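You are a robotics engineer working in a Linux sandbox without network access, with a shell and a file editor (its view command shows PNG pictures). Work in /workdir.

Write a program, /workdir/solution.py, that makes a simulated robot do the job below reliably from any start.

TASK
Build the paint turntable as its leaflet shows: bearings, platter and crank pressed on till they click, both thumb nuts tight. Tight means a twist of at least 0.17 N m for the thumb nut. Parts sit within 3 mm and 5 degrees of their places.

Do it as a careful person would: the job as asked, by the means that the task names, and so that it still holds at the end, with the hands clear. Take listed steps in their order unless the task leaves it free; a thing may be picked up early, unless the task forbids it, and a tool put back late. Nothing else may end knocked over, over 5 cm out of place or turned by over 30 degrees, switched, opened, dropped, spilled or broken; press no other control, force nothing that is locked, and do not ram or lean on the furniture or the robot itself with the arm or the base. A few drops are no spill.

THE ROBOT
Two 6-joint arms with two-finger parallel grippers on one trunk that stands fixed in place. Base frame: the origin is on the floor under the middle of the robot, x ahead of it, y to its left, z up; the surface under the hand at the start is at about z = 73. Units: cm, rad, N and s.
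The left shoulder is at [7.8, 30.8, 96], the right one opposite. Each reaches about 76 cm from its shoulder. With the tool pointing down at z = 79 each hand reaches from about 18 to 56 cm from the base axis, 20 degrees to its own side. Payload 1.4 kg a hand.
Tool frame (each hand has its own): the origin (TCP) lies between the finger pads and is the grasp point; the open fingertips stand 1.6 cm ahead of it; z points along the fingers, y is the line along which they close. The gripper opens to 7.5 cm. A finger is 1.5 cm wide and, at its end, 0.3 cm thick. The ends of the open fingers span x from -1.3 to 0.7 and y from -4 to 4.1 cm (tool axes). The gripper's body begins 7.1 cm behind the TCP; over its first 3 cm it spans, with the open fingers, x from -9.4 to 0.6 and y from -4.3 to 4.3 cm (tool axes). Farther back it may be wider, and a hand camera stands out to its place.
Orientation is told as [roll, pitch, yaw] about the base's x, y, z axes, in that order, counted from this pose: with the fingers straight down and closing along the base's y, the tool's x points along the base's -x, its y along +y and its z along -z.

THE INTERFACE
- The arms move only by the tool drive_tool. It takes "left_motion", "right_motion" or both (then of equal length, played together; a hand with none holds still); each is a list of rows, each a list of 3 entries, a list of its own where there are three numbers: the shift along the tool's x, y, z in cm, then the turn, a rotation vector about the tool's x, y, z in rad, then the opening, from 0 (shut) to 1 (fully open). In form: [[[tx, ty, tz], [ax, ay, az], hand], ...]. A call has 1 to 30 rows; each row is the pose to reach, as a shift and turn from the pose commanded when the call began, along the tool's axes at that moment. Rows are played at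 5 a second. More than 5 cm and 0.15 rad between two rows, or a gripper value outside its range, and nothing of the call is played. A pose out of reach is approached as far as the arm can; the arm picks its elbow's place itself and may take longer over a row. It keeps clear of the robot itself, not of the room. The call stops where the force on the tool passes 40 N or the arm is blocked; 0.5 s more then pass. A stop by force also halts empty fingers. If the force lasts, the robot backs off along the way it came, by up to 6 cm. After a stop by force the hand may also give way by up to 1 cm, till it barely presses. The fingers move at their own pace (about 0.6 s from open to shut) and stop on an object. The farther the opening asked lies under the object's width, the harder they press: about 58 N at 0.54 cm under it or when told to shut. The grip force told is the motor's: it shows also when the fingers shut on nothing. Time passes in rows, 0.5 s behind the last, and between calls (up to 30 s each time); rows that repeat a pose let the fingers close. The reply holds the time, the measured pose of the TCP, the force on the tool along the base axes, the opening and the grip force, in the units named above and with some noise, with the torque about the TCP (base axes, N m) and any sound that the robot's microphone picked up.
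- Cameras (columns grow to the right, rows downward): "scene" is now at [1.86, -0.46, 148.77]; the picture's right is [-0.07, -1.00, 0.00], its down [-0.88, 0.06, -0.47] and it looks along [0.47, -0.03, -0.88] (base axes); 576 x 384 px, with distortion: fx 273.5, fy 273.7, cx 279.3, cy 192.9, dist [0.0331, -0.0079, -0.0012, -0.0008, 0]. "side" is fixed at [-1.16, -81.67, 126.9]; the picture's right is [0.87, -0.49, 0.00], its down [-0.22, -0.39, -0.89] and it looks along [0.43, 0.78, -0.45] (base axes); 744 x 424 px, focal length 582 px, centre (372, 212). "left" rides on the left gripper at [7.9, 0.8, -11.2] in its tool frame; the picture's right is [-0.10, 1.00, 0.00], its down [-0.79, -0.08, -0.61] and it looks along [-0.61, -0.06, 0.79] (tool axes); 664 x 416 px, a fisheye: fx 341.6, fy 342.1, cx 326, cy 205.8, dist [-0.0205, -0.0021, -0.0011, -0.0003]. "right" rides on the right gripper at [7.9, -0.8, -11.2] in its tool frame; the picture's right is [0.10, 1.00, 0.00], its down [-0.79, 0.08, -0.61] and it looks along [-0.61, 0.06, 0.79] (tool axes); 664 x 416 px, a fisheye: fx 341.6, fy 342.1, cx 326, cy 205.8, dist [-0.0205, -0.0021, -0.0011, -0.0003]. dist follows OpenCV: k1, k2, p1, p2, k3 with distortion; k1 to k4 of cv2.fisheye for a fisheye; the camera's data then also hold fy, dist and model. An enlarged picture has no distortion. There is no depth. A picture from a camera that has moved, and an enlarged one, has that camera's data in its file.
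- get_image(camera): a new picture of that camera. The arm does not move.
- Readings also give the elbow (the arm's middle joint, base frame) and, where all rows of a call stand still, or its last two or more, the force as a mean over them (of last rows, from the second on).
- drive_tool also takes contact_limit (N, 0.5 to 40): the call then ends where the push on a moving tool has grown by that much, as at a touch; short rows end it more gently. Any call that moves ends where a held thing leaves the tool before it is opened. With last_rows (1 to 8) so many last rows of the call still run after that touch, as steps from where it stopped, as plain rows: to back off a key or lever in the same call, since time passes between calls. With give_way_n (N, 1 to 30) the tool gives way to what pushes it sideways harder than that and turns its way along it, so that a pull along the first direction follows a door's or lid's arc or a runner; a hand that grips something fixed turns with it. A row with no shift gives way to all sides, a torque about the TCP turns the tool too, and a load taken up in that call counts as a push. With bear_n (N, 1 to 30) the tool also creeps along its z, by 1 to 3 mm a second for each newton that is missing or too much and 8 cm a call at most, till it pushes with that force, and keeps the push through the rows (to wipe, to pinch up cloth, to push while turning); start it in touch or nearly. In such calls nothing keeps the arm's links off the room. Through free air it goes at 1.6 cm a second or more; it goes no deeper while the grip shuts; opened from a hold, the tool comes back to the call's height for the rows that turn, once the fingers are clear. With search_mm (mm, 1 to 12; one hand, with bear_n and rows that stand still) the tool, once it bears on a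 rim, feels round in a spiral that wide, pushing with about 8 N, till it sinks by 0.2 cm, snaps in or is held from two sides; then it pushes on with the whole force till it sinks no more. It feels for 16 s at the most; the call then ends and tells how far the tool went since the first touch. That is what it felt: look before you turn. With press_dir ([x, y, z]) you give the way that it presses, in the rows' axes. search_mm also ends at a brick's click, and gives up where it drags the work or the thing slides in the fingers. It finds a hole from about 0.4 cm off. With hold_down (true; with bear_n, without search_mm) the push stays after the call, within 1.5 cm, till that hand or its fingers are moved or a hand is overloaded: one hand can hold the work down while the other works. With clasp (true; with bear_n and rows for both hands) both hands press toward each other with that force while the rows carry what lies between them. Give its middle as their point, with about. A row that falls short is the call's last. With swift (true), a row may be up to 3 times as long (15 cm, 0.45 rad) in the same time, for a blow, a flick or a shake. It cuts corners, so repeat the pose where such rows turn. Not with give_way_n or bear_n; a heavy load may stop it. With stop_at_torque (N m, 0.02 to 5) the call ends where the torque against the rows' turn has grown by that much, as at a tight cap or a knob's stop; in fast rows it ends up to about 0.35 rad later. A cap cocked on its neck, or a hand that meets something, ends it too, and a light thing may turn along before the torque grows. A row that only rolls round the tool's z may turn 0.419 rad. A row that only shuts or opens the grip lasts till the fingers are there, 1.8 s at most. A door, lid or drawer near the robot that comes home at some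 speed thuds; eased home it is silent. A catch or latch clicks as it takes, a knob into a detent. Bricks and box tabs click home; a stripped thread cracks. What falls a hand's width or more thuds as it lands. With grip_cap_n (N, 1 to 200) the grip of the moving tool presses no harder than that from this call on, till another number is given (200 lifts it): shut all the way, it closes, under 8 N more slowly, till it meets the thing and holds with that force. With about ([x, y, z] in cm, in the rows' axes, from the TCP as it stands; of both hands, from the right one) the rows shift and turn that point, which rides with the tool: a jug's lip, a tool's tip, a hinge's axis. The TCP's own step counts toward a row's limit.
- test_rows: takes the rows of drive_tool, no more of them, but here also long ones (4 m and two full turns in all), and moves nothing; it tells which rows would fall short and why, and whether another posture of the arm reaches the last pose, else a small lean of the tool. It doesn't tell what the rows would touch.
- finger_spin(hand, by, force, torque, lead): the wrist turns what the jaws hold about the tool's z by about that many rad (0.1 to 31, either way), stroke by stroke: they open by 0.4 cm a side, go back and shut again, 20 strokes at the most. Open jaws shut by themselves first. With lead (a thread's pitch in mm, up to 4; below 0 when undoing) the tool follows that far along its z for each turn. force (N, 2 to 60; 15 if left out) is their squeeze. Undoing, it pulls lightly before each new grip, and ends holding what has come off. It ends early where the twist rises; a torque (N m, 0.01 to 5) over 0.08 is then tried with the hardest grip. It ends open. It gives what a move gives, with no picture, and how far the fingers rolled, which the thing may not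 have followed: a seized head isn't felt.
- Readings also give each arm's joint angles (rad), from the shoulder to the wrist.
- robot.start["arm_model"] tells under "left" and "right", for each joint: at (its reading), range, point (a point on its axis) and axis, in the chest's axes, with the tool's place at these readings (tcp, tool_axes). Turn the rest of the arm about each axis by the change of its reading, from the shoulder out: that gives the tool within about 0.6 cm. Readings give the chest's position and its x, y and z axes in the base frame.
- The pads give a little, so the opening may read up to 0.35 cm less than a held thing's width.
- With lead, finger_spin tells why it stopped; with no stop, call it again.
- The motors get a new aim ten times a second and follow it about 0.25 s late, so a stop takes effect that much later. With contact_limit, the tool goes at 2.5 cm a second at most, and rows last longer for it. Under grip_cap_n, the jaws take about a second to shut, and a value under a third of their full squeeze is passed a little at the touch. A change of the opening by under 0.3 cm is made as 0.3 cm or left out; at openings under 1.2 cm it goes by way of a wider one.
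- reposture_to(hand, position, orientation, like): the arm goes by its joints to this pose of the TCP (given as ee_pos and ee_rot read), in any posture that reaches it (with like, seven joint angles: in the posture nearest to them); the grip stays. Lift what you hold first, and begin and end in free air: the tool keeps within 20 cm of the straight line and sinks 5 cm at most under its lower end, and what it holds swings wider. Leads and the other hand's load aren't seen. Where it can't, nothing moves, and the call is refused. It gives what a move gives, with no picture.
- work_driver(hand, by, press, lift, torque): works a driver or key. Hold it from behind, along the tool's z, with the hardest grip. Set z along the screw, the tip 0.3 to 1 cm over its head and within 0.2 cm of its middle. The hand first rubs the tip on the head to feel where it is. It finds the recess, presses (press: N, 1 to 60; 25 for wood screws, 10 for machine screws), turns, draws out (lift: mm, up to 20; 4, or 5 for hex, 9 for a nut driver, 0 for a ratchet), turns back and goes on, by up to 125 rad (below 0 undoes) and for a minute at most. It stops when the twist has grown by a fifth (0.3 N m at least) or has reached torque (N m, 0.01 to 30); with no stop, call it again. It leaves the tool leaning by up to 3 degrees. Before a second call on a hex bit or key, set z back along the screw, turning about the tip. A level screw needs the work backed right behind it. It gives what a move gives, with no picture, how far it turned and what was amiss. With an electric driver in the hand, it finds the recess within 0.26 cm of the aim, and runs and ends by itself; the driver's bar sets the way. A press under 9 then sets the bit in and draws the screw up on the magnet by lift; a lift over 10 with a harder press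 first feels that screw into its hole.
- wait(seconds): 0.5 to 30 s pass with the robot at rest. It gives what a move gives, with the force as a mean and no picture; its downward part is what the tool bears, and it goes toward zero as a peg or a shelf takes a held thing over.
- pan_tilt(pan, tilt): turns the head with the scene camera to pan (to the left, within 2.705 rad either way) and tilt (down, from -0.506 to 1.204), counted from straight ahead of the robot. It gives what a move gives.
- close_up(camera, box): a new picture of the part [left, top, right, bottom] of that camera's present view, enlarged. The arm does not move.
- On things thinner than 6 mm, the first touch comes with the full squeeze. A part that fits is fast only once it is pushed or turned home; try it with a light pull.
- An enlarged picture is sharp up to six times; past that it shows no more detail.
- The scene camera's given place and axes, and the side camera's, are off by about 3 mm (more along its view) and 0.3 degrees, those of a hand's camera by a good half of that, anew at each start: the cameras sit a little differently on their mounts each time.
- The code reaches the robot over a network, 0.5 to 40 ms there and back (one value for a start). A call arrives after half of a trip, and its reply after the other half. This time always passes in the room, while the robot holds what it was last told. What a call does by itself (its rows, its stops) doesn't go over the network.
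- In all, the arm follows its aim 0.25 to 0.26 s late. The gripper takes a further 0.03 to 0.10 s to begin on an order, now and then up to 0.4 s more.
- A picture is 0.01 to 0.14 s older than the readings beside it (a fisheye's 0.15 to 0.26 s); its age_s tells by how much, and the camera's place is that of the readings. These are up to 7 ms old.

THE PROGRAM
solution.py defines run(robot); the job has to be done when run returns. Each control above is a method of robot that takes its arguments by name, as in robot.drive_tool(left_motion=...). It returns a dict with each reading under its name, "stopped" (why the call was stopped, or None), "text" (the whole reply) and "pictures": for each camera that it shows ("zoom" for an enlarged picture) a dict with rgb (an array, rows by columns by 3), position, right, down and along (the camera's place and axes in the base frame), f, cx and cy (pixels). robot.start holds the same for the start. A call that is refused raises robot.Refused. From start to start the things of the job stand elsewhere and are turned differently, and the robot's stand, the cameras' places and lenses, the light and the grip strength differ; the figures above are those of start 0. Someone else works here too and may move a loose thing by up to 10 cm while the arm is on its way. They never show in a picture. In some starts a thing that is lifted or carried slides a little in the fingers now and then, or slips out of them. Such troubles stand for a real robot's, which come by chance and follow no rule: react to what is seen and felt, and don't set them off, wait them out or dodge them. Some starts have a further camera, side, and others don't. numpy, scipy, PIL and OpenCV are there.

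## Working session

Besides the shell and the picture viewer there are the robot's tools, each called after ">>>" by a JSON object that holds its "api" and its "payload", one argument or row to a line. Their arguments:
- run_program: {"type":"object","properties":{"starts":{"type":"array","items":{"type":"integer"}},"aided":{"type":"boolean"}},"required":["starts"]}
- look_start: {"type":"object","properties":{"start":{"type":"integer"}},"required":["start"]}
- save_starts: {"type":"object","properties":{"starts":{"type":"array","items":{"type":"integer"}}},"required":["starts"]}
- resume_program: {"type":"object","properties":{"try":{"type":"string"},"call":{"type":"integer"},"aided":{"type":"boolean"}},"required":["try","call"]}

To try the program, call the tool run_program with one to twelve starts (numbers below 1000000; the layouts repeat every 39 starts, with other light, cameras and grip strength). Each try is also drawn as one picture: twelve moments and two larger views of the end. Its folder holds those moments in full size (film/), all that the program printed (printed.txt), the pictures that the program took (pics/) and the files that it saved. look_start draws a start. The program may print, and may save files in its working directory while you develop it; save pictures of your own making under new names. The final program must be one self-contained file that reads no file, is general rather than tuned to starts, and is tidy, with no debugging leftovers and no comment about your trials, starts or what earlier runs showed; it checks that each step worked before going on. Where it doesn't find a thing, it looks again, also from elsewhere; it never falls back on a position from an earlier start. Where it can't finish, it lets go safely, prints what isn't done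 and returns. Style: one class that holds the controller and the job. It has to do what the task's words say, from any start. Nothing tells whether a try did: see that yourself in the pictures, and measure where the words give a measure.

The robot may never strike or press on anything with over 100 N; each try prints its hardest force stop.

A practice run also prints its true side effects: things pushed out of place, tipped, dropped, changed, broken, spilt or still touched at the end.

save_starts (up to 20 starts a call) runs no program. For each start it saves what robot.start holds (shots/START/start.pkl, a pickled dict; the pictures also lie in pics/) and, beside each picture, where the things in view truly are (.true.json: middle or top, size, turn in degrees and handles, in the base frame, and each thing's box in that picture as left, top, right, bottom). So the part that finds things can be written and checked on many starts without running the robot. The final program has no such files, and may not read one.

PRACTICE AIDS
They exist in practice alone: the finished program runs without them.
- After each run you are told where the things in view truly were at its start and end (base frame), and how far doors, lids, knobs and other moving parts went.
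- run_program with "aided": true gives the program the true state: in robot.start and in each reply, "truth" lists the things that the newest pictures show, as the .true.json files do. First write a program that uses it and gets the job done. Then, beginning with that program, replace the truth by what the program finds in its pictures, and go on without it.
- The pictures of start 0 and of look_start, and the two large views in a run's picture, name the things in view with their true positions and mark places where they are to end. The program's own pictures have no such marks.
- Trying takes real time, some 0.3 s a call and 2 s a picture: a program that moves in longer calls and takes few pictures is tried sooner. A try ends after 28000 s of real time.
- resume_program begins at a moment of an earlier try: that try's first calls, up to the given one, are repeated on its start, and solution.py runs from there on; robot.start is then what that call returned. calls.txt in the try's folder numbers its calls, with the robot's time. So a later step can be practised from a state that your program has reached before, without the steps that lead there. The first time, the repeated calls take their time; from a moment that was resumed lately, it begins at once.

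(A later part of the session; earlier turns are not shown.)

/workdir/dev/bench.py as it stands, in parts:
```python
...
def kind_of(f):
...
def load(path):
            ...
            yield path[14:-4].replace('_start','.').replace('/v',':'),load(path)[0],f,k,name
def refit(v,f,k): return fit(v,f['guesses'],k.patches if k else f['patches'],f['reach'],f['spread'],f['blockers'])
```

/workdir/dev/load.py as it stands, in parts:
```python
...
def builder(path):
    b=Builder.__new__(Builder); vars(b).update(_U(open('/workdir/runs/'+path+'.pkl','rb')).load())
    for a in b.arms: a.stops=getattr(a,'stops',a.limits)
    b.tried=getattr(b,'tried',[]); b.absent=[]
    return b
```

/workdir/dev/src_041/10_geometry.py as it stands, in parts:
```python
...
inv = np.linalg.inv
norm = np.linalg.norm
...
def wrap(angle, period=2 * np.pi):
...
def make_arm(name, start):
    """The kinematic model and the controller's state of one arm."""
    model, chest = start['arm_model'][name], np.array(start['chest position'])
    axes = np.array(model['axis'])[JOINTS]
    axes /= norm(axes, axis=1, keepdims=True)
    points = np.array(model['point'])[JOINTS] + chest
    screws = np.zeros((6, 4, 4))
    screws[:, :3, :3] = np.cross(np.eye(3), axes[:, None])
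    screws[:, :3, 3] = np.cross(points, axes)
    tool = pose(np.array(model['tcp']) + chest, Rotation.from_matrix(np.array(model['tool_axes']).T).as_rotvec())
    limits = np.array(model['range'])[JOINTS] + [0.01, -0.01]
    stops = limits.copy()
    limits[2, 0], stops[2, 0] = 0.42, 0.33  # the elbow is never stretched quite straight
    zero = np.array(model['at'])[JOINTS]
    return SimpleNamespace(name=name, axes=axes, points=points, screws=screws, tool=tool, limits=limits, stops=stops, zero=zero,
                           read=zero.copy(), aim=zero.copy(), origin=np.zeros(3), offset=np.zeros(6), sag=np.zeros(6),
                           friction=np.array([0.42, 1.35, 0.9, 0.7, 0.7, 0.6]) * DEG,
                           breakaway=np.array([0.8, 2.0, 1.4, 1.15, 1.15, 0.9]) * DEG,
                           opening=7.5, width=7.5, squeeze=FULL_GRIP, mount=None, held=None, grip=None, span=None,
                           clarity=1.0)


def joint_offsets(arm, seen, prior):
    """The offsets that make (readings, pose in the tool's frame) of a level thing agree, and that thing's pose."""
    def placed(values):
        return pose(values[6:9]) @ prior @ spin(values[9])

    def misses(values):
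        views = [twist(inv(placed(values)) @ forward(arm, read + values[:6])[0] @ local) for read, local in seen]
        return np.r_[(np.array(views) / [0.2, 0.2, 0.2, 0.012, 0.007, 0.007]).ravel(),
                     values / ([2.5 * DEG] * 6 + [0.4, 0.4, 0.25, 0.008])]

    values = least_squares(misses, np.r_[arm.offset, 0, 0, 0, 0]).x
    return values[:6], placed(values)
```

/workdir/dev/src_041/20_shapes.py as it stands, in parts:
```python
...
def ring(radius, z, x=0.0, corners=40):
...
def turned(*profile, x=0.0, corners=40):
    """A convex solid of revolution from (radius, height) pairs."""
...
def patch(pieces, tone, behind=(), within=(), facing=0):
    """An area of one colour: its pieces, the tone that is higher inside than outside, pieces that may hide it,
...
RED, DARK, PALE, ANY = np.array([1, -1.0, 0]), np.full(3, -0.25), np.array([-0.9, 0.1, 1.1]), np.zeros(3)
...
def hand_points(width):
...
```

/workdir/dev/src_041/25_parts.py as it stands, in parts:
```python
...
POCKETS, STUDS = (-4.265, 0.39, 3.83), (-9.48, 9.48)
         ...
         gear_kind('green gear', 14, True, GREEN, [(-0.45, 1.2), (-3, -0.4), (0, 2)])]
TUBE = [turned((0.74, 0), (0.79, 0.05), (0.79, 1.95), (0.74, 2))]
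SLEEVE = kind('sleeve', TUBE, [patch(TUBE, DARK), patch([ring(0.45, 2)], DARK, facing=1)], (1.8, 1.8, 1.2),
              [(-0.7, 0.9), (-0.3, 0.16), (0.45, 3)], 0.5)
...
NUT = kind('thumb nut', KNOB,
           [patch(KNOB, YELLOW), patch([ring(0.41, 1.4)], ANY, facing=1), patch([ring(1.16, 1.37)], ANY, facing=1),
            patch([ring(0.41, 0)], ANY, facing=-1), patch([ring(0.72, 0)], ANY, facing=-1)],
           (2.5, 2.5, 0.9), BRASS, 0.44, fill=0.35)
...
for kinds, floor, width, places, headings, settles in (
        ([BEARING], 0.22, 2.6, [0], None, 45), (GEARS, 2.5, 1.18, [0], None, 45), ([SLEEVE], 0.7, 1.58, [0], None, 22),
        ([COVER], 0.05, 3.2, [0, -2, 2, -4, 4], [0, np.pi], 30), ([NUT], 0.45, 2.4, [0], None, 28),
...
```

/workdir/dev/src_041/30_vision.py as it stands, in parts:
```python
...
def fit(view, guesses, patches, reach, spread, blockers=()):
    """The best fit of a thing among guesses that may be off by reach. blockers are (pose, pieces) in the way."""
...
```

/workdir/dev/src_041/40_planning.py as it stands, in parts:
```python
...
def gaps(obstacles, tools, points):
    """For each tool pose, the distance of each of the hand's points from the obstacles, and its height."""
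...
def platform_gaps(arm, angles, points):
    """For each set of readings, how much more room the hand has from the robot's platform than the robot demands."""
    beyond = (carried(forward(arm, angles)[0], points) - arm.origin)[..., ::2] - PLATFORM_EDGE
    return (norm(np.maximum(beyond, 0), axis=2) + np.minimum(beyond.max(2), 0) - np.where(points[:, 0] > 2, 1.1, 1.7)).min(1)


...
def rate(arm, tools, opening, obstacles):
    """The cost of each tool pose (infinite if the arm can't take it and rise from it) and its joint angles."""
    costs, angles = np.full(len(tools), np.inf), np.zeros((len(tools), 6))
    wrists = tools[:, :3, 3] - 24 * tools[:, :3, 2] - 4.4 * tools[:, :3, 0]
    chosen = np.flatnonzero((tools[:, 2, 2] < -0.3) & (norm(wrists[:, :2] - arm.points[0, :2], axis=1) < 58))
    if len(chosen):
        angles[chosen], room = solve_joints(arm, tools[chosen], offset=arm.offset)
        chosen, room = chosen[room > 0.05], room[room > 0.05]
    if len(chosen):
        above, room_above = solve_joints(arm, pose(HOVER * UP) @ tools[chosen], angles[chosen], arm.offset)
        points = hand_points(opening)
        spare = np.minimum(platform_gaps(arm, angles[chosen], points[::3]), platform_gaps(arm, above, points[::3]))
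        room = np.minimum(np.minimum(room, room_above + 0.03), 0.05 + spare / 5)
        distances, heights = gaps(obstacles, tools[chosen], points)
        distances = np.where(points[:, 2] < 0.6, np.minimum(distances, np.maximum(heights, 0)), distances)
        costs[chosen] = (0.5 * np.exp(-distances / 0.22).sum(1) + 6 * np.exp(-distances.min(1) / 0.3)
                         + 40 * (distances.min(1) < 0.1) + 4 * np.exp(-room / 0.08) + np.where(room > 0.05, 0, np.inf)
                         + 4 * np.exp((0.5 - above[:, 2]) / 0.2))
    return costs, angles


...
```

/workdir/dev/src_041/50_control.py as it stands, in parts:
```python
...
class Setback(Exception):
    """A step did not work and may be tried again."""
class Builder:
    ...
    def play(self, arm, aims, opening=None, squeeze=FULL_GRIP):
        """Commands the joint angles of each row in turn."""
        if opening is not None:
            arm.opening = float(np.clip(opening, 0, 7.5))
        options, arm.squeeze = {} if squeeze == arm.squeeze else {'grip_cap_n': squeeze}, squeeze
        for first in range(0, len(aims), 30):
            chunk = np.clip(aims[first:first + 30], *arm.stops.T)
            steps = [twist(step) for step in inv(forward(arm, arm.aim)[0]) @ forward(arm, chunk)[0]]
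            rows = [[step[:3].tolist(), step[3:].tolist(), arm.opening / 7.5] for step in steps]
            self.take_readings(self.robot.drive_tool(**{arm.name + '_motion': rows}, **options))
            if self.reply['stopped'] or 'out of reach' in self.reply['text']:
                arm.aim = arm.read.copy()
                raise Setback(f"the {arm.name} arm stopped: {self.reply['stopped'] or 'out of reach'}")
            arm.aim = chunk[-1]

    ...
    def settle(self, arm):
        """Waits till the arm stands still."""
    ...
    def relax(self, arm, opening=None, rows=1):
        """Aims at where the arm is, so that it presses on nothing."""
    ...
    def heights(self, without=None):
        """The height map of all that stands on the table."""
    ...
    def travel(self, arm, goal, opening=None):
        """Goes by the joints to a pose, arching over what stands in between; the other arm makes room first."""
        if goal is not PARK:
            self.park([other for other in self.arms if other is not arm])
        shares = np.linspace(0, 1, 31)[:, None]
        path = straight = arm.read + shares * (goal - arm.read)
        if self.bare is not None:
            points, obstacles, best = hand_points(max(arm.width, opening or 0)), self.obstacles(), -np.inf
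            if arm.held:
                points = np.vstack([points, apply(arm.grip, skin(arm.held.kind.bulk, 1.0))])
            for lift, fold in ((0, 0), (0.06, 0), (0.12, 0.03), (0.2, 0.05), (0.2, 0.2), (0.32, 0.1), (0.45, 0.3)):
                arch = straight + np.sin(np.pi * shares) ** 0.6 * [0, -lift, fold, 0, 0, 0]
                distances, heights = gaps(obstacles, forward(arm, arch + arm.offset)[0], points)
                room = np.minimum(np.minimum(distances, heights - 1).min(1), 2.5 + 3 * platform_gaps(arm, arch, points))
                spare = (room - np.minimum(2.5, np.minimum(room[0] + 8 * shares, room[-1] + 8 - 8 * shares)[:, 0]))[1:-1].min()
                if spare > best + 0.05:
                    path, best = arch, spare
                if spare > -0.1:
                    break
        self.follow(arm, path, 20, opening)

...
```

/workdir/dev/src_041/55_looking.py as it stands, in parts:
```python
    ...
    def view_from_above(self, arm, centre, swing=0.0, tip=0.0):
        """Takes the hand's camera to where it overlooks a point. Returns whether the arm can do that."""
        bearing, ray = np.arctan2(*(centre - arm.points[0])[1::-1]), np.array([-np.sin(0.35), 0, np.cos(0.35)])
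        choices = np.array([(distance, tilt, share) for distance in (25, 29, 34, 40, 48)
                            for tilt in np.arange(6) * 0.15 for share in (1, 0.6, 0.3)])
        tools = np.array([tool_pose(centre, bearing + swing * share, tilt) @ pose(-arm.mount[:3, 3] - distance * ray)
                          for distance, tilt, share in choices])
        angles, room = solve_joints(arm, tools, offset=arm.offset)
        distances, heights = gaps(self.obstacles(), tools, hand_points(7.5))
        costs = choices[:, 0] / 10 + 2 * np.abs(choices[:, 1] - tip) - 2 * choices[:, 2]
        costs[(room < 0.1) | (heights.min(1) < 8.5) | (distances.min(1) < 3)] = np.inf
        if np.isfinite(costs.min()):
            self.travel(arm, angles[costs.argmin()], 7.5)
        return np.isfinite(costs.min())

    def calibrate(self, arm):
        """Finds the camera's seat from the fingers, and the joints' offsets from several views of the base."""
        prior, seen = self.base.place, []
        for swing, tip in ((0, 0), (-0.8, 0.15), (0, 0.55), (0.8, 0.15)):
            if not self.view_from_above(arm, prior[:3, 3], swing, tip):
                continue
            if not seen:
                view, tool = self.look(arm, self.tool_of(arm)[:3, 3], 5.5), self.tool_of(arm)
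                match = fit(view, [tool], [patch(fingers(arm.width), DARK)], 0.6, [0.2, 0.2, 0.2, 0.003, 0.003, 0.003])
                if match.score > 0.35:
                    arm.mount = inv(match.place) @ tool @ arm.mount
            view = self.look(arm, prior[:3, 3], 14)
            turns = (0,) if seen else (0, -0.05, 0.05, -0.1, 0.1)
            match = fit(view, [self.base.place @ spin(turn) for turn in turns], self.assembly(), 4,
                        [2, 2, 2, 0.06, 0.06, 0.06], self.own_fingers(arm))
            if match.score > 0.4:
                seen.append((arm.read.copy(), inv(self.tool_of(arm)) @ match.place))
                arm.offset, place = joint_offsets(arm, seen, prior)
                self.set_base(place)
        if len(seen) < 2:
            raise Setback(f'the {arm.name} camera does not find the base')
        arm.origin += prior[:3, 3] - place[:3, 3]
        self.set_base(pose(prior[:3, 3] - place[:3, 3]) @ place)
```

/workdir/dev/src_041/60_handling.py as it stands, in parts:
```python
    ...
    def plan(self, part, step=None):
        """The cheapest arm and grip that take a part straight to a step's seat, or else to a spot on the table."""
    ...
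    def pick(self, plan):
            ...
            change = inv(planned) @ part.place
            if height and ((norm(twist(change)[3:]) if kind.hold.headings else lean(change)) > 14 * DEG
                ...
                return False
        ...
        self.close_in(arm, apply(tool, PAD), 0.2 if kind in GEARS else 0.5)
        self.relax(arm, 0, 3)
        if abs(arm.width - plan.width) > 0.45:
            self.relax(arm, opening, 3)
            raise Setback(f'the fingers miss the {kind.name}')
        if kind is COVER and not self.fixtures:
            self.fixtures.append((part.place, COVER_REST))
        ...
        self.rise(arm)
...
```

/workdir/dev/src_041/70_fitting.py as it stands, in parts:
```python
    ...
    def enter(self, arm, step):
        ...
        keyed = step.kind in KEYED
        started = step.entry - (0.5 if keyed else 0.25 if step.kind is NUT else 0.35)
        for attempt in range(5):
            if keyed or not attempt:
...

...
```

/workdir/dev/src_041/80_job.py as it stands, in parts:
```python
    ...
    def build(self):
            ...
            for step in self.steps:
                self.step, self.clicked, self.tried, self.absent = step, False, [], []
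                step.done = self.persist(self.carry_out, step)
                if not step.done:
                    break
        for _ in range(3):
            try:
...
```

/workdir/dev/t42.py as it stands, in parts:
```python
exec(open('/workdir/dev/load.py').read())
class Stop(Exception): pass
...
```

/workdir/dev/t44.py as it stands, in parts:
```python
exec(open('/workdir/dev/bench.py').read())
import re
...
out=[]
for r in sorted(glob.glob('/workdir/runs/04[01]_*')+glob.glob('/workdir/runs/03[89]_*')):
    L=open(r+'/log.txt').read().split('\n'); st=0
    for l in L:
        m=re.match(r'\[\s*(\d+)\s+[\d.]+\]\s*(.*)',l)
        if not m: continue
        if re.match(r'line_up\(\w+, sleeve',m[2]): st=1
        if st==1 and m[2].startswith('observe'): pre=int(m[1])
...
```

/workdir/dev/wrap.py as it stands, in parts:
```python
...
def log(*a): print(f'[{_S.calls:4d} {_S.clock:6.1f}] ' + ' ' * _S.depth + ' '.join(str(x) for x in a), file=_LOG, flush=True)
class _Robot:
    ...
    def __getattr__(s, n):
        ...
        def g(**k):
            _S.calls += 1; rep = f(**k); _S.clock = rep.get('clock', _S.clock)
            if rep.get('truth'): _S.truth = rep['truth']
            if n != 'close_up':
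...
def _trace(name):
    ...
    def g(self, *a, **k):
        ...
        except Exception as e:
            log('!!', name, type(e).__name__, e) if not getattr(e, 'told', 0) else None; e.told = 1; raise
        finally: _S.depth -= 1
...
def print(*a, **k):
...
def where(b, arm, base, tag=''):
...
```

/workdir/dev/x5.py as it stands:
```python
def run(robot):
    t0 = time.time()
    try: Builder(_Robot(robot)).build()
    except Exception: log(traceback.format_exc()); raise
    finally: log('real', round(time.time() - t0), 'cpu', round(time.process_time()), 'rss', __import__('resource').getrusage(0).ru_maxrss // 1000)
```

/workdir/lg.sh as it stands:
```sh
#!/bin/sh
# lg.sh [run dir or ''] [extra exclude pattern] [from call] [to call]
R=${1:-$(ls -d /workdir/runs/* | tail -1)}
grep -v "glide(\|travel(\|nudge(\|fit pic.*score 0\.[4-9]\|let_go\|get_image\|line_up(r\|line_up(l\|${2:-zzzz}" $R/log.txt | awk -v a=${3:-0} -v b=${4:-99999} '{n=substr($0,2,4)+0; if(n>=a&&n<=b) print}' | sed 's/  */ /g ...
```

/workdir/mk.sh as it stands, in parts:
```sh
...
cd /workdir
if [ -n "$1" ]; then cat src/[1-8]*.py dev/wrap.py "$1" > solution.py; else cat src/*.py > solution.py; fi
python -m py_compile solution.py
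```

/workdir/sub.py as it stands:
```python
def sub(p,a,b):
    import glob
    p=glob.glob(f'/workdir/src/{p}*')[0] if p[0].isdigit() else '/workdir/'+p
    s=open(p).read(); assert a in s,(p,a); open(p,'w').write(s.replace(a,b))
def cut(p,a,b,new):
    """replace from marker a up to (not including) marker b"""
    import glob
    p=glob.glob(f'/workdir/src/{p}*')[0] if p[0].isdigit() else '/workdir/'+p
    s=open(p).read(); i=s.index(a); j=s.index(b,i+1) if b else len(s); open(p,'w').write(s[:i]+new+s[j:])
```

```bash
cd /workdir && cat > dev/t45.py <<'E'
exec(open('/workdir/dev/bench.py').read())
import re
C=[]
for r in sorted(glob.glob('/workdir/runs/04[01]_*')):
    L=open(r+'/log.txt').read().split('\n'); st=0
    for l in L:
        m=re.match(r'\[\s*(\d+)\s+[\d.]+\]\s*(.*)',l)
        if not m: continue
        if re.match(r'line_up\(\w+, sleeve',m[2]): st=1
        if st==1 and m[2].startswith('sink'): st=2
        if st==2 and m[2].startswith('observe'):
            st=0; v,F=load(f'{r}/v{int(m[1]):03d}.pkl')
            f=max([f for f in F[:2] if kind_of(f) is SLEEVE],key=lambda f:f['score']); C.append((v,f,F[-1]['place']))
for R,ch,H,b in ((.79,.05,2,.45),(.8,.05,2,.45),(.8,.07,2,.45),(.8,.03,2,.45),(.8,.05,2,.43),(.8,.05,2,.47),(.81,.05,2,.45)):
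    T=[turned((R-ch,0),(R,ch),(R,H-ch),(R-ch,H))]; P=[patch(T,DARK),patch([ring(b,H)],DARK,facing=1)]; out=[]
    for v,f,base in C:
        m=fit(v,[f['place']],P,0.3,[.3,.3,.3,.02,.02,.02],f['blockers']); loc=inv(base)@m.place; x=min(STUDS,key=lambda x:abs(x-loc[0,3]))
        ray=loc[:3,3]-(inv(base)@v.camera)[:3,3]; ray/=norm(ray); h=ray[:2]/norm(ray[:2]); e=loc[:2,3]-[x,0]
        out.append((np.degrees(np.arccos(-ray[2])),10*e@h,loc[2,3],m.score,(inv(base)@f['place'])[2,3]))
    o=np.array(out); s=o[:,4]>3.5; st=o[:,0]>45
    print(R,ch,H,b,'score %.3f'%o[:,3].mean(),'entered along',np.median(o[~s&~st,1]).round(2),o[~s&~st,1].std().round(2),'steep',np.median(o[~s&st,1]).round(2),'stalled z',o[s,2],'along',o[s,1])
E
python dev/t45.py
```

```text
0.79 0.05 2 0.45 score 0.580 entered along -0.56 0.53 steep -0.26 stalled z [4.1  4.03 3.89 4.11 3.87 3.81 3.82 3.87 3.76 3.83 3.5  4.09 4.1  4.09 3.77] along [ 1.68  1.19  0.51  1.    0.49  0.29  0.66  1.06  0.08  0.14 -0.45  1.38  1.02  3.31 -0.01]
0.8 0.05 2 0.45 score 0.576 entered along -0.0 0.54 steep 0.26 stalled z [4.01 4.   3.87 4.03 3.85 3.79 3.81 3.85 3.75 3.8  3.41 4.01 4.03 4.   3.76] along [2.27 1.81 1.14 1.51 1.12 0.89 1.25 1.65 0.68 0.64 0.09 1.9  1.54 3.75 0.57]
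0.8 0.07 2 0.45 score 0.573 entered along -0.57 0.53 steep -0.38 stalled z [4.09 4.05 3.89 4.12 3.87 3.81 3.83 3.87 3.77 3.83 3.5  4.1  4.11 4.06 3.78] along [ 1.75  0.92  0.49  0.99  0.36  0.19  0.53  0.94 -0.04  0.07 -0.4   1.36  1.01  3.46 -0.16]
0.8 0.03 2 0.45 score 0.575 entered along 0.54 0.56 steep 0.88 stalled z [3.93 3.94 3.86 3.95 3.82 3.77 3.79 3.83 3.73 3.77 3.34 3.93 3.95 3.93 3.74] along [2.76 2.68 1.76 2.03 1.84 1.57 1.94 2.35 1.37 1.25 0.53 2.45 2.07 4.04 1.28]
0.8 0.05 2 0.43 score 0.567 entered along -0.03 0.54 steep 0.2 stalled z [3.99 4.02 3.88 4.03 3.85 3.8  3.81 3.85 3.75 3.85 3.41 4.07 4.09 4.01 3.76] along [2.33 1.59 1.11 1.54 1.14 0.9  1.27 1.67 0.69 0.11 0.09 1.6  1.23 3.72 0.6 ]
0.8 0.05 2 0.47 score 0.564 entered along 0.03 0.56 steep 0.37 stalled z [4.01 3.98 3.86 4.04 3.84 3.79 3.81 3.85 3.74 3.74 3.41 3.92 3.94 4.   3.75] along [2.29 1.96 1.27 1.51 1.14 0.89 1.23 1.67 0.69 1.18 0.09 2.38 2.   3.75 0.57]
0.81 0.05 2 0.45 score 0.568 entered along 0.53 0.55 steep 0.65 stalled z [3.92 3.96 3.86 3.95 3.83 3.78 3.79 3.83 3.73 3.78 3.33 3.94 3.96 3.9  3.74] along [2.84 2.39 1.69 2.03 1.64 1.4  1.74 2.17 1.22 1.07 0.61 2.42 2.05 4.19 1.03]
```

```bash
cd /workdir && f(){ awk -v a=$2 -v b=$3 '{n=substr($0,2,4)+0; if(n>=a&&n<=b) print}' runs/$1/log.txt | sed 's/  */ /g' | cut -c1-190; }; f 041_start32 9 91 | grep -v "travel(\|collect\|pan_tilt"; echo; f 041_start27 164 195 | grep -v "travel(\|collect\|pan_tilt"
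```

```text
[ 9 7.7] =survey missing base [ 42.25 -17.41 74.6 ] -91.8
[ 9 7.7] calibrate(left)
[ 12 21.1] fit pic12 score 0.60 n 112 d(mm) [-3.77 0.33 0.41] (deg) [-0. 0. 0.03] at [ 37.76 -13.61 85.12] lean 154.5
[ 14 22.2] fit pic14 score 0.53 n 578 d(mm) [-12.43 6.36 -9.08] (deg) [-3.75 2.45 -0.68] at [ 42.93 -16.18 73.69] lean 4.5
[ 18 27.3] fit pic18 score 0.56 n 570 d(mm) [5.13 4.61 2.49] (deg) [-1.34 0.54 -0.31] at [ 43.14 -18.37 74.85] lean 1.4
[ 22 32.0] fit pic22 score 0.56 n 560 d(mm) [ 0.05 -1.33 1.57] (deg) [-0.9 0.09 -0.07] at [ 43.03 -18.25 74.76] lean 0.9
[ 25 36.0] fit pic25 score 0.56 n 555 d(mm) [0.37 1.64 4.56] (deg) [-0. 0.07 -0.13] at [ 43.37 -18.35 75.06] lean 0.1
[ 25 36.0] =calibrate offset [ 1.71 -0.6 0.57 -3.54 1.92 1.47] mount [ 8.21 0.82 -11.34] origin [-1.05 0.94 -0.18] base [ 42.25 -17.41 74.6 ] -92.1 fr [0.37 1.3 0.7 0.76 0.81 0.82] sag [ 0.0
[ 25 36.0] calibrate(right)
[ 30 48.7] fit pic30 score 0.63 n 112 d(mm) [-0.04 0.49 -1.47] (deg) [ 0.03 -0. -0.03] at [ 41.37 -16.18 86.91] lean 179.2
[ 32 49.7] fit pic32 score 0.46 n 554 d(mm) [ 5.32 4.79 -0.62] (deg) [ 0.05 -1.02 0.57] at [ 42.71 -17.95 74.54] lean 1.0
[ 35 53.6] fit pic35 score 0.38 n 575 d(mm) [2.03 2.48 0.36] (deg) [ 0.35 0.05 -0.29] at [ 42.6 -17.61 74.64] lean 0.3
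[ 38 57.5] fit pic38 score 0.30 n 558 d(mm) [ 0.23 0.72 -0.81] (deg) [0.12 0.69 0.21] at [ 42.43 -17.42 74.52] lean 0.7
[ 42 62.4] fit pic42 score 0.35 n 554 d(mm) [ 1.56 0.12 -2.94] (deg) [-0.61 -0.64 -0.23] at [ 42.36 -17.55 74.31] lean 0.9
[ 42 62.4] !! calibrate Setback the right camera does not find the base
[ 42 62.4] PRINT Setback: the right camera does not find the base.
[ 42 62.4] free_hands()
[ 45 65.6] > reposture_to None 
[ 45 65.6] anchor(right) tcp [ 40.38 -19.35 86.57] w 7.5 F [-0.9, -0.6, -0.5]
[ 45 65.6] survey([-0.12,1.12])
[ 53 71.8] =survey missing base [ 42.36 -17.4 74.6 ] -92.1
[ 53 71.8] survey()
[ 60 78.5] =survey missing base [ 42.36 -17.4 74.6 ] -92.1
[ 60 78.5] calibrate(left)
[ 63 91.3] fit pic63 score 0.60 n 113 d(mm) [-0.02 0.02 0.1 ] (deg) [0. 0. 0.01] at [ 37.72 -13.61 85.27] lean 154.4
[ 65 92.4] fit pic65 score 0.52 n 577 d(mm) [ 0.31 -0.93 0.44] (deg) [-0.77 0.15 0.01] at [ 42.26 -17.42 74.64] lean 0.8
[ 68 96.5] fit pic68 score 0.57 n 576 d(mm) [-0.46 0.58 -1.41] (deg) [-0.7 0.23 -0.37] at [ 42.6 -17.43 74.46] lean 0.7
[ 71 100.3] fit pic71 score 0.55 n 586 d(mm) [ 0.89 -0.88 1.99] (deg) [-0.39 -0.11 0.01] at [ 42.57 -17.52 74.8 ] lean 0.4
[ 74 104.0] fit pic74 score 0.54 n 568 d(mm) [0.49 1.12 3.37] (deg) [ 0.07 0.03 -0.12] at [ 42.77 -17.46 74.94] lean 0.1
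[ 74 104.0] =calibrate offset [ 1.28 -0.1 -0.35 -3.4 1.72 0.74] mount [ 8.22 0.81 -11.35] origin [-1.44 0.98 -0.25] base [ 42.36 -17.4 74.6 ] -92.5 fr [0.34 1.46 0.92 0.92 0.82 0.86] sag [ 0
[ 74 104.0] calibrate(right)
[ 78 115.8] fit pic78 score 0.62 n 115 d(mm) [-0.01 -0.01 -0.03] (deg) [ 0. -0.01 0.01] at [ 41.54 -16.65 86.96] lean 179.7
[ 80 116.9] fit pic80 score 0.45 n 562 d(mm) [ 0.24 0.95 -0.64] (deg) [ 0.42 -0.61 0.23] at [ 42.45 -17.43 74.54] lean 0.7
[ 83 121.0] fit pic83 score 0.45 n 577 d(mm) [-0.41 1.07 0.97] (deg) [-0.28 0.53 0.16] at [ 42.5 -17.35 74.7 ] lean 0.6
[ 87 125.8] fit pic87 score 0.40 n 563 d(mm) [-1.87 1.64 -3.15] (deg) [0.11 1. 0.52] at [ 42.58 -17.28 74.29] lean 1.0
[ 91 130.6] fit pic91 score 0.37 n 499 d(mm) [ 1.53 -0.69 -3.5 ] (deg) [ 4.41 1.01 -0.04] at [ 42.33 -17.61 74.25] lean 4.5
[ 91 130.6] =calibrate offset [-0.19 -0.5 0.51 -0.02 -1.41 0.55] mount [ 7.98 -0.85 -11.07] origin [-0.05 0.06 -0. ] base [ 42.36 -17.4 74.6 ] -92.4 fr [0.28 1.19 0.91 0.78 0.68 0.84] sag [-
[ 91 130.6] carry_out(bearing)
[ 91 130.6] fetch(bearing)
[ 91 130.6] pick(right bearing c2.2 w2.6 o4.4 tilt0 at [34.94 10.03 73. ] lean 0)

[ 164 204.5] glide(right, [ 39.47 -12.26 81.2 ], 10.00) tcp [ 39.62 -12.2 81.28] w 1.57 F [-0.3, -0.3, -3.3] err(mm) [1.47 0.67 0.71] deg [ 0.01 -0.17 0. ]
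[ 164 204.5] CHECKPOINT 164
[ 164 204.5] carry_out(blue gear)
[ 164 204.5] fetch(blue gear)
[ 164 204.5] pick(right blue gear c1.1 w1.2 o6.9 tilt1 at [ 55.66 -24.57 73.01] lean 1)
[ 167 209.2] fit pic167 score 0.70 n 474 d(mm) [-1.66 -4.25 0.12] (deg) [-1.42 0.01 -0.49] at [ 55.48 -24.99 73.01] lean 0.4
[ 168 211.6] glide(right, [ 55.45 -24.87 78.71], 5) tcp [ 55.6 -24.83 78.76] w 6.85 F [0.2, 0.6, 3.5] err(mm) [1.52 0.37 0.46] deg [ 0.48 -0.1 0.11]
[ 170 212.7] fit pic170 score 0.72 n 428 d(mm) [0.45 0.22 0.15] (deg) [-0.32 -0.26 -0.04] at [ 55.53 -24.97 73.03] lean 0.8
[ 171 214.2] glide(right, [ 55.48 -24.82 77.12], 5) tcp [ 55.45 -24.8 77.14] w 6.85 F [-0.7, -0.1, 2.5] err(mm) [-0.33 0.26 0.16] deg [ 0.14 0.09 -0.13]
[ 171 214.2] close_in(right, [ 55.51 -24.93 75.98], 0.20)
[ 171 214.2] =close_in w 6.85 F [-0.7, -0.1, 2.5] d(mm) [-0.3 0.25 0.16]
[ 173 216.9] !! pick Setback the fingers miss the blue gear
[ 173 216.9] PRINT Setback: the fingers miss the blue gear.
[ 173 216.9] free_hands()
[ 175 221.0] glide(right, [ 55.44 -25.02 82.47], 5) tcp [ 55.26 -25.13 82.08] w 7.5 F [0.3, 0.7, -3.7] err(mm) [-1.76 -1.1 -3.88] deg [-0.69 -0.03 0.05]
[ 177 222.7] > reposture_to None 
[ 177 222.7] anchor(right) tcp [ 55.24 -25.09 82.03] w 7.5 F [0.1, -0.8, 0.2]
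[ 177 222.7] survey([-0.12,1.12])
[ 185 230.0] =survey missing base [38.79 -8.73 74.6 ] -89.0
[ 185 230.0] carry_out(blue gear)
[ 185 230.0] fetch(blue gear)
[ 185 230.0] pick(right blue gear c1.1 w1.2 o6.9 tilt0 at [ 54.69 -24.69 73. ] lean 0)
[ 188 241.9] fit pic188 score 0.67 n 469 d(mm) [-2.7 -1.41 -0.92] (deg) [-0.37 -0.2 13.84] at [ 54.44 -24.87 72.91] lean 0.1
[ 189 244.5] glide(right, [ 54.44 -24.96 78.61], 5) tcp [ 54.48 -25. 78.6 ] w 6.9 F [-0.4, -0.4, 2.2] err(mm) [ 0.36 -0.4 -0.08] deg [0.13 0. 0.19]
[ 191 245.6] fit pic191 score 0.68 n 431 d(mm) [-0.66 -1.88 0.51] (deg) [-0.06 -0.02 -0.22] at [ 54.45 -25.07 72.96] lean 0.2
[ 192 247.1] glide(right, [ 54.45 -25.16 77.06], 5) tcp [ 54.42 -25.1 77.09] w 6.9 F [1.2, 1.0, 1.4] err(mm) [-0.3 0.56 0.33] deg [ 0.24 0.05 -0.15]
[ 192 247.1] close_in(right, [ 54.45 -25.06 75.91], 0.20)
[ 192 247.1] =close_in w 6.9 F [1.2, 1.0, 1.4] d(mm) [-0.35 0.57 0.33]
[ 194 250.2] glide(right, [ 54.44 -25.06 82.65], 10.00) tcp [ 54.24 -25.07 82.36] w 1.06 F [-1.9, -0.2, -3.6] err(mm) [-1.98 -0.09 -2.95] deg [ 0.57 -0.04 -0.01]
```

```bash
cd /workdir && python mont.py pics/m.png 3 0.75 runs/041_start32/v038.jpg runs/041_start32/v091.jpg runs/041_start27/v170.jpg && sed -n 170,177p runs/041_start27/calls.txt
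```

```text
170 212.7 s close_up
171 214.2 s drive_tool
172 215.6 s drive_tool
173 216.9 s drive_tool
174 218.4 s drive_tool
175 221.0 s drive_tool
176 222.0 s wait
177 222.7 s reposture_to
```

View /workdir/pics/m.png

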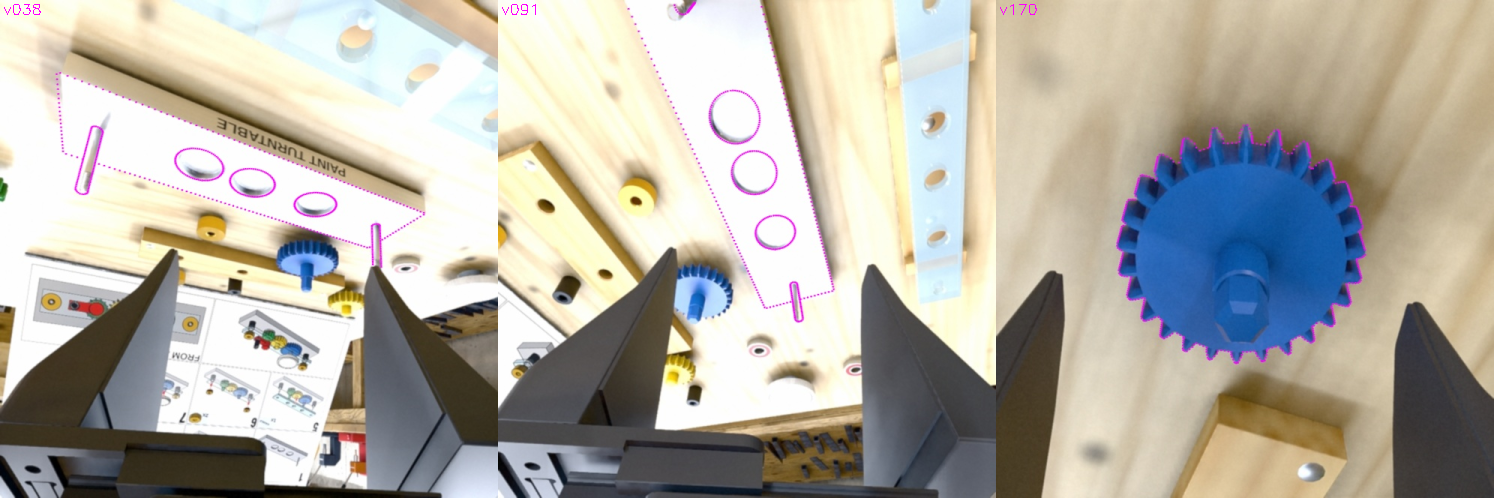

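```bash
cd /workdir && ls runs/041_start27/pics | sed -n 1,400p | tr '\n' ' ' | cut -c1-600; echo; ./lg.sh runs/041_start32 "fit pic\|lower\|close_in\|  > \|collect\|survey" 859 930 | cut -c1-150; for s in 29 30 48 67 70; do grep -h "pick(.*crank\|plan_put_down(.*crank" runs/041_start$s/log.txt | sed 's/  */ /g' | cut -c1-120; echo; done
```

```text
000_left.json 000_left.png 000_right.json 000_right.png 000_scene.json 000_scene.png 000_side.json 000_side.png 005_zoom.json 005_zoom.png 006_zoom.json 006_zoom.png 007_zoom.json 007_zoom.png 008_zoom.json 008_zoom.png 009_zoom.json 009_zoom.png 010_zoom.json 010_zoom.png 014_zoom.json 014_zoom.png 016_zoom.json 016_zoom.png 020_zoom.json 020_zoom.png 025_zoom.json 025_zoom.png 029_zoom.json 029_zoom.png 036_zoom.json 036_zoom.png 038_zoom.json 038_zoom.png 042_zoom.json 042_zoom.png 046_zoom.json 046_zoom.png 051_zoom.json 051_zoom.png 055_zoom.json 055_zoom.png 058_zoom.json 058_zoom.png 06

[859 1282.2] CHECKPOINT 859
[859 1282.2] carry_out(crank)
[859 1282.2] fetch(crank)
[859 1282.2] set_aside([crank], crank)
[859 1282.2] pick(right crank c16.6 w4.5 o6.3 tilt4 at [34.39 -34.97 74. ] lean 90)
[877 1301.8] put_down(right, crank)
[877 1301.8] plan_put_down(right, crank) -> [29.93 -26.78 74.98] w 4.43 F [-0.3, 0.1, -4.0]
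[892 1330.0] set_aside([crank], crank)
[892 1330.0] pick(right crank c5.5 w4.5 o6.3 tilt28 at [27.9 -25.96 74. ] lean 89)
[906 1351.4] put_down(right, crank)
[906 1351.4] plan_put_down(right, crank) -> [29.46 -30.8 74.77] w 4.41 F [-0.5, 0.4, -2.8]
[907 1355.6] !! travel Setback the right arm stopped: out of reach
[907 1355.6] PRINT Setback: the right arm stopped: out of reach.
[907 1355.6] free_hands()
[911 1360.8] anchor(right) tcp [27.61 -29.56 85.06] w 4.41 F [0.4, 0.8, -0.8]
[911 1360.8] put_down(right)
[911 1360.8] plan_put_down(right, None) -> [32.07 -34.13 74.77] w 4.41 F [0.4, 0.8, -0.8]
[926 1378.6] carry_out(crank)
[926 1378.6] fetch(crank)
[926 1378.6] pick(right crank c2.0 w4.5 o6.3 tilt17 at [30.68 -35.06 73.05] lean 1)
[ 814 1189.8] pick(right crank c17.9 w3.0 o4.8 tilt0 at [ 47.18 -43.79 74.02] lean 91)
[ 825 1202.8] plan_put_down(right, crank) -> [ 54.25 -39.04 74.94] w 2.9 F [-1.4, 0.4, -2.7]
[ 840 1231.2] pick(right crank c5.6 w4.5 o6.3 tilt48 at [ 56.96 -36.74 74.06] lean 89)
[ 855 1255.7] plan_put_down(right, crank) -> [ 50.14 -39.18 74.9 ] w 4.43 F [-1.1, -0.4, -3.6]
[ 870 1276.6] pick(right crank c1.4 w4.5 o6.3 tilt1 at [ 49.11 -38.94 73.04] lean 1)

[ 855 1363.2] pick(right crank c18.0 w4.5 o6.3 tilt36 at [ 59.37 -20.64 74.03] lean 91)
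[ 874 1391.7] plan_put_down(right, crank) -> [ 29.23 -16.66 75. ] w 4.41 F [-1.6, 0.2, -2.9]
[ 889 1419.7] pick(right crank c5.6 w4.5 o6.3 tilt28 at [ 27.7 -16.98 74. ] lean 90)
[ 905 1443.9] plan_put_down(right, crank) -> [ 31.72 -21.78 74.72] w 4.42 F [-0.1, -1.2, -3.0]
[ 920 1461.7] pick(right crank c1.9 w4.5 o6.3 tilt8 at [ 30.75 -23.15 73.01] lean 0)

[ 939 1342.4] pick(right crank c16.7 w1.6 o3.4 tilt0 at [ 27.99 -38.1 74. ] lean 89)
[ 953 1363.3] plan_put_down(right, crank) -> [ 31.39 -30.99 74.85] w 1.54 F [1.1, 0.7, -3.9]
[ 968 1384.8] pick(right crank c5.5 w4.5 o6.3 tilt28 at [ 30.4 -30.42 74. ] lean 90)
[ 988 1411.1] plan_put_down(right, crank) -> [ 34.2 -30.59 74.72] w 4.43 F [-1.5, 0.6, -2.1]
[1003 1431.3] pick(right crank c1.6 w4.5 o6.3 tilt7 at [ 34.84 -30.45 73.01] lean 1)

[ 774 1205.9] pick(right crank c24.3 w3.0 o4.8 tilt52 at [54.87 -7.49 74. ] lean 90)
[ 788 1223.4] plan_put_down(right, crank) -> [ 55.24 -25.73 74.93] w 2.92 F [-1.5, 0.1, -2.1]
[ 803 1253.0] pick(right crank c5.7 w4.5 o6.3 tilt48 at [ 55.43 -22.68 74. ] lean 89)
[ 814 1273.9] plan_put_down(right, crank) -> [ 54.85 -31.46 74.93] w 4.46 F [-1.2, -0.5, -3.8]
[ 829 1295.3] pick(right crank c1.8 w4.5 o6.3 tilt1 at [ 53.82 -31.84 73.01] lean 1)

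[ 845 1284.2] pick(left crank c17.7 w4.5 o6.3 tilt24 at [41.57 -4.14 74.01] lean 91)
[ 860 1301.5] plan_put_down(left, crank) -> [36.67 11.87 75.09] w 4.42 F [-0.8, 2.0, -3.1]
[ 875 1325.2] pick(left crank c5.8 w4.5 o6.3 tilt28 at [36.6 10.72 74.01] lean 90)
[ 894 1351.7] plan_put_down(left, crank) -> [38.93 9.66 74.72] w 4.41 F [-1.1, -0.3, -3.4]
[ 909 1371.1] pick(right crank c2.9 w4.5 o6.3 tilt16 at [39.38 8.81 73. ] lean 0)
```

```bash
cd /workdir && cat > _e.py <<'E'
from sub import *
sub('25',"TUBE = [turned((0.74, 0), (0.79, 0.05), (0.79, 1.95), (0.74, 2))]","TUBE = [turned((0.76, 0), (0.8, 0.04), (0.8, 1.96), (0.76, 2))]")
sub('25',"([SLEEVE], 0.7, 1.58,","([SLEEVE], 0.7, 1.6,")
sub('70',"0.25 if step.kind is NUT else 0.35)\n        for attempt in range(5):","0.25 if step.kind in (SLEEVE, NUT) else 0.35)\n        for attempt in range(3 + 2 * keyed):")
sub('10',"clarity=1.0)","clarity=1.0, berth=0.0)")
sub('10',"values = least_squares(misses, np.r_[arm.offset, 0, 0, 0, 0]).x","values = least_squares(misses, np.r_[arm.offset, 0, 0, 0, 0], loss='soft_l1', f_scale=2).x")
sub('40','''    return (norm(np.maximum(beyond, 0), axis=2) + np.minimum(beyond.max(2), 0) - np.where(points[:, 0] > 2, 1.1, 1.7)).min(1)
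''','''    distances = norm(np.maximum(beyond, 0), axis=2) + np.minimum(beyond.max(2), 0)
    return (distances - np.where(points[:, 0] > 2, 1.1, 1.7)).min(1) - arm.berth
''')
cut('40',"        spare = np.minimum(platform_gaps(","        distances, heights = gaps(obstacles, tools[chosen], points)",
'''        spare = np.minimum(*(platform_gaps(arm, each, points[points[:, 2] < -2]) for each in (angles[chosen], above)))
        room = np.minimum(room, room_above + 0.03)
''')
cut('40',"        costs[chosen] = (0.5 * np.exp(-distances","    return costs, angles",
'''        costs[chosen] = (0.5 * np.exp(-distances / 0.22).sum(1) + 6 * np.exp(-distances.min(1) / 0.3)
                         + 40 * (distances.min(1) < 0.1) + 4 * np.exp(-room / 0.08) + 4 * np.exp((0.5 - above[:, 2]) / 0.2)
                         + 5 * np.exp(-spare / 0.6) + np.where((room > 0.05) & (spare > -0.2), 0, np.inf))
''')
sub('50','''                arm.aim = arm.read.copy()
                raise Setback(f"the {arm.name} arm stopped''','''                arm.aim = arm.read.copy()
                arm.berth = min(arm.berth + 0.4 * ("robot's body" in self.reply['text']), 1.6)
                raise Setback(f"the {arm.name} arm stopped''')
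sub('50',"(0.2, 0.2), (0.32, 0.1), (0.45, 0.3)):","(0.2, 0.2), (0.1, -0.15), (0.32, 0.1), (0.1, -0.3), (0.45, 0.3)):")
sub('50',"2.5 + 3 * platform_gaps(arm, arch, points))","1 + 2 * platform_gaps(arm, arch, points))")
sub('55','''        costs[(room < 0.1) | (heights.min(1) < 8.5) | (distances.min(1) < 3)] = np.inf
''','''        costs[(room < 0.1) | (heights.min(1) < 8.5) | (distances.min(1) < 3)] = np.inf
        costs[platform_gaps(arm, angles, hand_points(7.5)) < 1] = np.inf
''')
sub('55',"            if match.score > 0.4:\n                seen.append","            if match.score > 0.29:\n                seen.append")
sub('60','''        self.relax(arm, 0, 3)
        if abs(arm.width - plan.width) > 0.45:
''','''        self.relax(arm, 0, 3)
        if arm.width > plan.width + 0.1:
            self.settle(arm)
        if abs(arm.width - plan.width) > 0.45:
''')
sub('80','''                self.step, self.clicked, self.tried, self.absent = step, False, [], []
''','''                self.step, self.clicked, self.tried, self.absent = step, False, [], []
                for arm in self.arms:
                    arm.berth = 0.0
''')
sub('dev/load.py',"    for a in b.arms: a.stops","    for a in b.arms: a.berth=0; a.stops")
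sub('dev/wrap.py',"            log('!!', name, type(e).__name__, e) if","            log('!!', name, type(e).__name__, e, 'w0', getattr(_S, 'widths', '')) if")
sub('dev/wrap.py',"            if rep.get('truth')","            if n != 'close_up': _S.widths = (getattr(_S, 'widths', []) + [(rep.get('right_grip_width'), rep.get('left_grip_width'))])[-4:]\n            if rep.get('truth')")
E
python _e.py && rm _e.py && ./mk.sh dev/x5.py && python dev/t42.py; cat dev/t20.py
```

```text
right 7.04925520706924
  path gap [9.2  7.77 6.51 5.41 4.45 3.63 2.93 2.33 1.86 1.53 0.65]
  rows 12 gap [8.65 7.22 5.97 4.9  3.97 3.18 2.51 1.97 1.57 0.97 0.37 0.37]
left 8.189261559219881
  path gap [-0.04  2.79  3.69  4.8   6.07  7.45  8.79  7.02  3.4   2.47  4.3 ]
  rows 25 gap [0.68 2.06 3.04 3.42 3.85 4.31 4.81 5.34 5.88 6.45 7.04 7.64 8.22 8.78 9.1  7.82 6.29 4.64 3.11 2.12 2.32 3.12 3.87 4.27 4.27]
  path gap [ 4.48  3.1   8.3  12.42 14.5  16.84 17.53 16.59 13.98  8.59 -0.91]
  rows 30 gap [ 4.05  3.44  2.89  4.22  7.05 10.33 11.95 12.4  13.2  14.21 15.31 16.42 17.14 17.58 17.88 17.95 17.78 17.45 16.94 16.25 15.39 14.35 13.14 11.78  9.18  6.43  3.55  0.48
 -1.1  -1.1 ]
right 8.096028656591766
  path gap [-0.91  8.6  14.   16.65 17.66 16.99 14.62 12.41  8.56  2.96  4.29]
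  rows 29 gap [-0.54  2.61  5.6   8.44 10.88 12.32 13.6  14.69 15.6  16.33 16.87 17.18 17.25 17.13 16.84 16.38 15.39 14.38 13.44 12.68 12.25 10.45  7.2   4.41  3.11  3.65  4.26  4.47
  4.47]
  path gap [ 4.3   2.47  3.44  7.09  8.8   7.46  6.09  4.84  3.74  2.86 -0.02]
  rows 26 gap [ 4.26  3.48  2.7   2.2   2.82  4.13  5.67  7.23  8.47  8.84  8.21  7.68  7.07  6.47  5.9   5.35  4.82  4.33  3.86  3.44  3.06  2.73  1.74  0.42 -0.24 -0.24]
33
  path gap [-0.02  2.86  3.74  4.84  6.09  7.46  8.8   7.09  3.44  2.47  4.3 ]
  rows 26 gap [0.4  1.75 3.   3.36 3.75 4.19 4.65 5.14 5.65 6.18 6.73 7.3  7.89 8.42 8.98 8.81 7.55 5.98 4.38 2.94 2.09 2.39 3.16 3.88 4.27 4.27]
  path gap [8.37 7.61 6.85 6.12 5.4  4.71 4.03 3.38 2.76 2.16 1.6 ]
  rows 7 gap [7.61 6.   4.48 3.05 1.75 1.16 1.16]
# offline planning of the whole job on a layout
exec(open('/workdir/dev/load.py').read())
class R:
    def __init__(s, st): s.start = st
for s in map(int, sys.argv[1:]):
    st = pickle.load(open(f'/workdir/shots/{s}/start.pkl', 'rb')); st.setdefault('text', '')
    b = Builder(R(st)); f = f'/workdir/dev/sv{s}.pkl'; t0 = time.time()
    if not os.path.exists(f):
        v = mosaic([dec(p) for p in rec_of(s)['tiles']]); b.scene_view = lambda *a: v; b.survey()
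        pickle.dump(([(KIT.index(p.kind), p.place) for p in [b.base] + b.parts], b.clutter, b.bare), open(f, 'wb'))
    P, b.clutter, b.bare = pickle.load(open(f, 'rb')); P = [SimpleNamespace(kind=KIT[k], place=p, seat=None) for k, p in P]; b.base, b.parts = P[0], P[1:]
    for a in b.arms: a.read = PARK.copy()
    o = f'{s}:'
    for step in b.steps:
        o += ' ' + step.kind.name[:2]
        if not b.loose(step.kind): o += '-'; continue
        for k in range(3):
            plan = min((b.plan(p, step) for p in b.loose(step.kind)), key=lambda p: p.cost)
            if np.isfinite(plan.cost): o += f'{plan.arm.name[0].upper()}{plan.cost:.0f}' 
            if plan.cost < 30: break
            pl = min((b.plan(p) for p in b.loose(step.kind)), key=lambda p: p.cost)
            if np.isinf(pl.cost): o += '[UNREACH]'; break
            a = pl.arm; a.held, a.span, a.grip = pl.part, pl.width, squared(step.kind, inv(pl.tool) @ pl.part.place, apply(inv(pl.part.place) @ pl.tool, PAD)); a.read = solve_joints(a, pl.tool)[0][0]
            try: t = b.plan_put_down(a, step)
            except Setback: o += '[NOROOM]'; a.held = None; break
            p = t @ a.grip; a.held = None; a.read = PARK.copy()
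            o += f'[{a.name[0]}{pl.cost:.0f} w{pl.width:.1f} l{lean(p)/DEG:.0f}]'; pl.part.place = p if lean(p) > step.kind.hold.settles + .09 else pose((*p[:2, 3], TABLE)) @ spin(heading(inv(swung(p)) @ p))
        if step.kind is COVER: b.fixtures.append((plan.part.place, COVER_REST))
        plan.part.seat = step.seat; step.part = plan.part; b.set_base(b.base.place)
        if step.kind is NUT:
            try: q = b.plan_strokes(step); o += f'/{q.arm.name[0]}{q.cost:.0f}n{len(q.holds)}t{np.arccos(-q.holds[0][2,2])/DEG:.0f}'
            except Setback: o += '/NOSTROKE'
    print(o, f'{time.time()-t0:.0f}s', flush=True)
```

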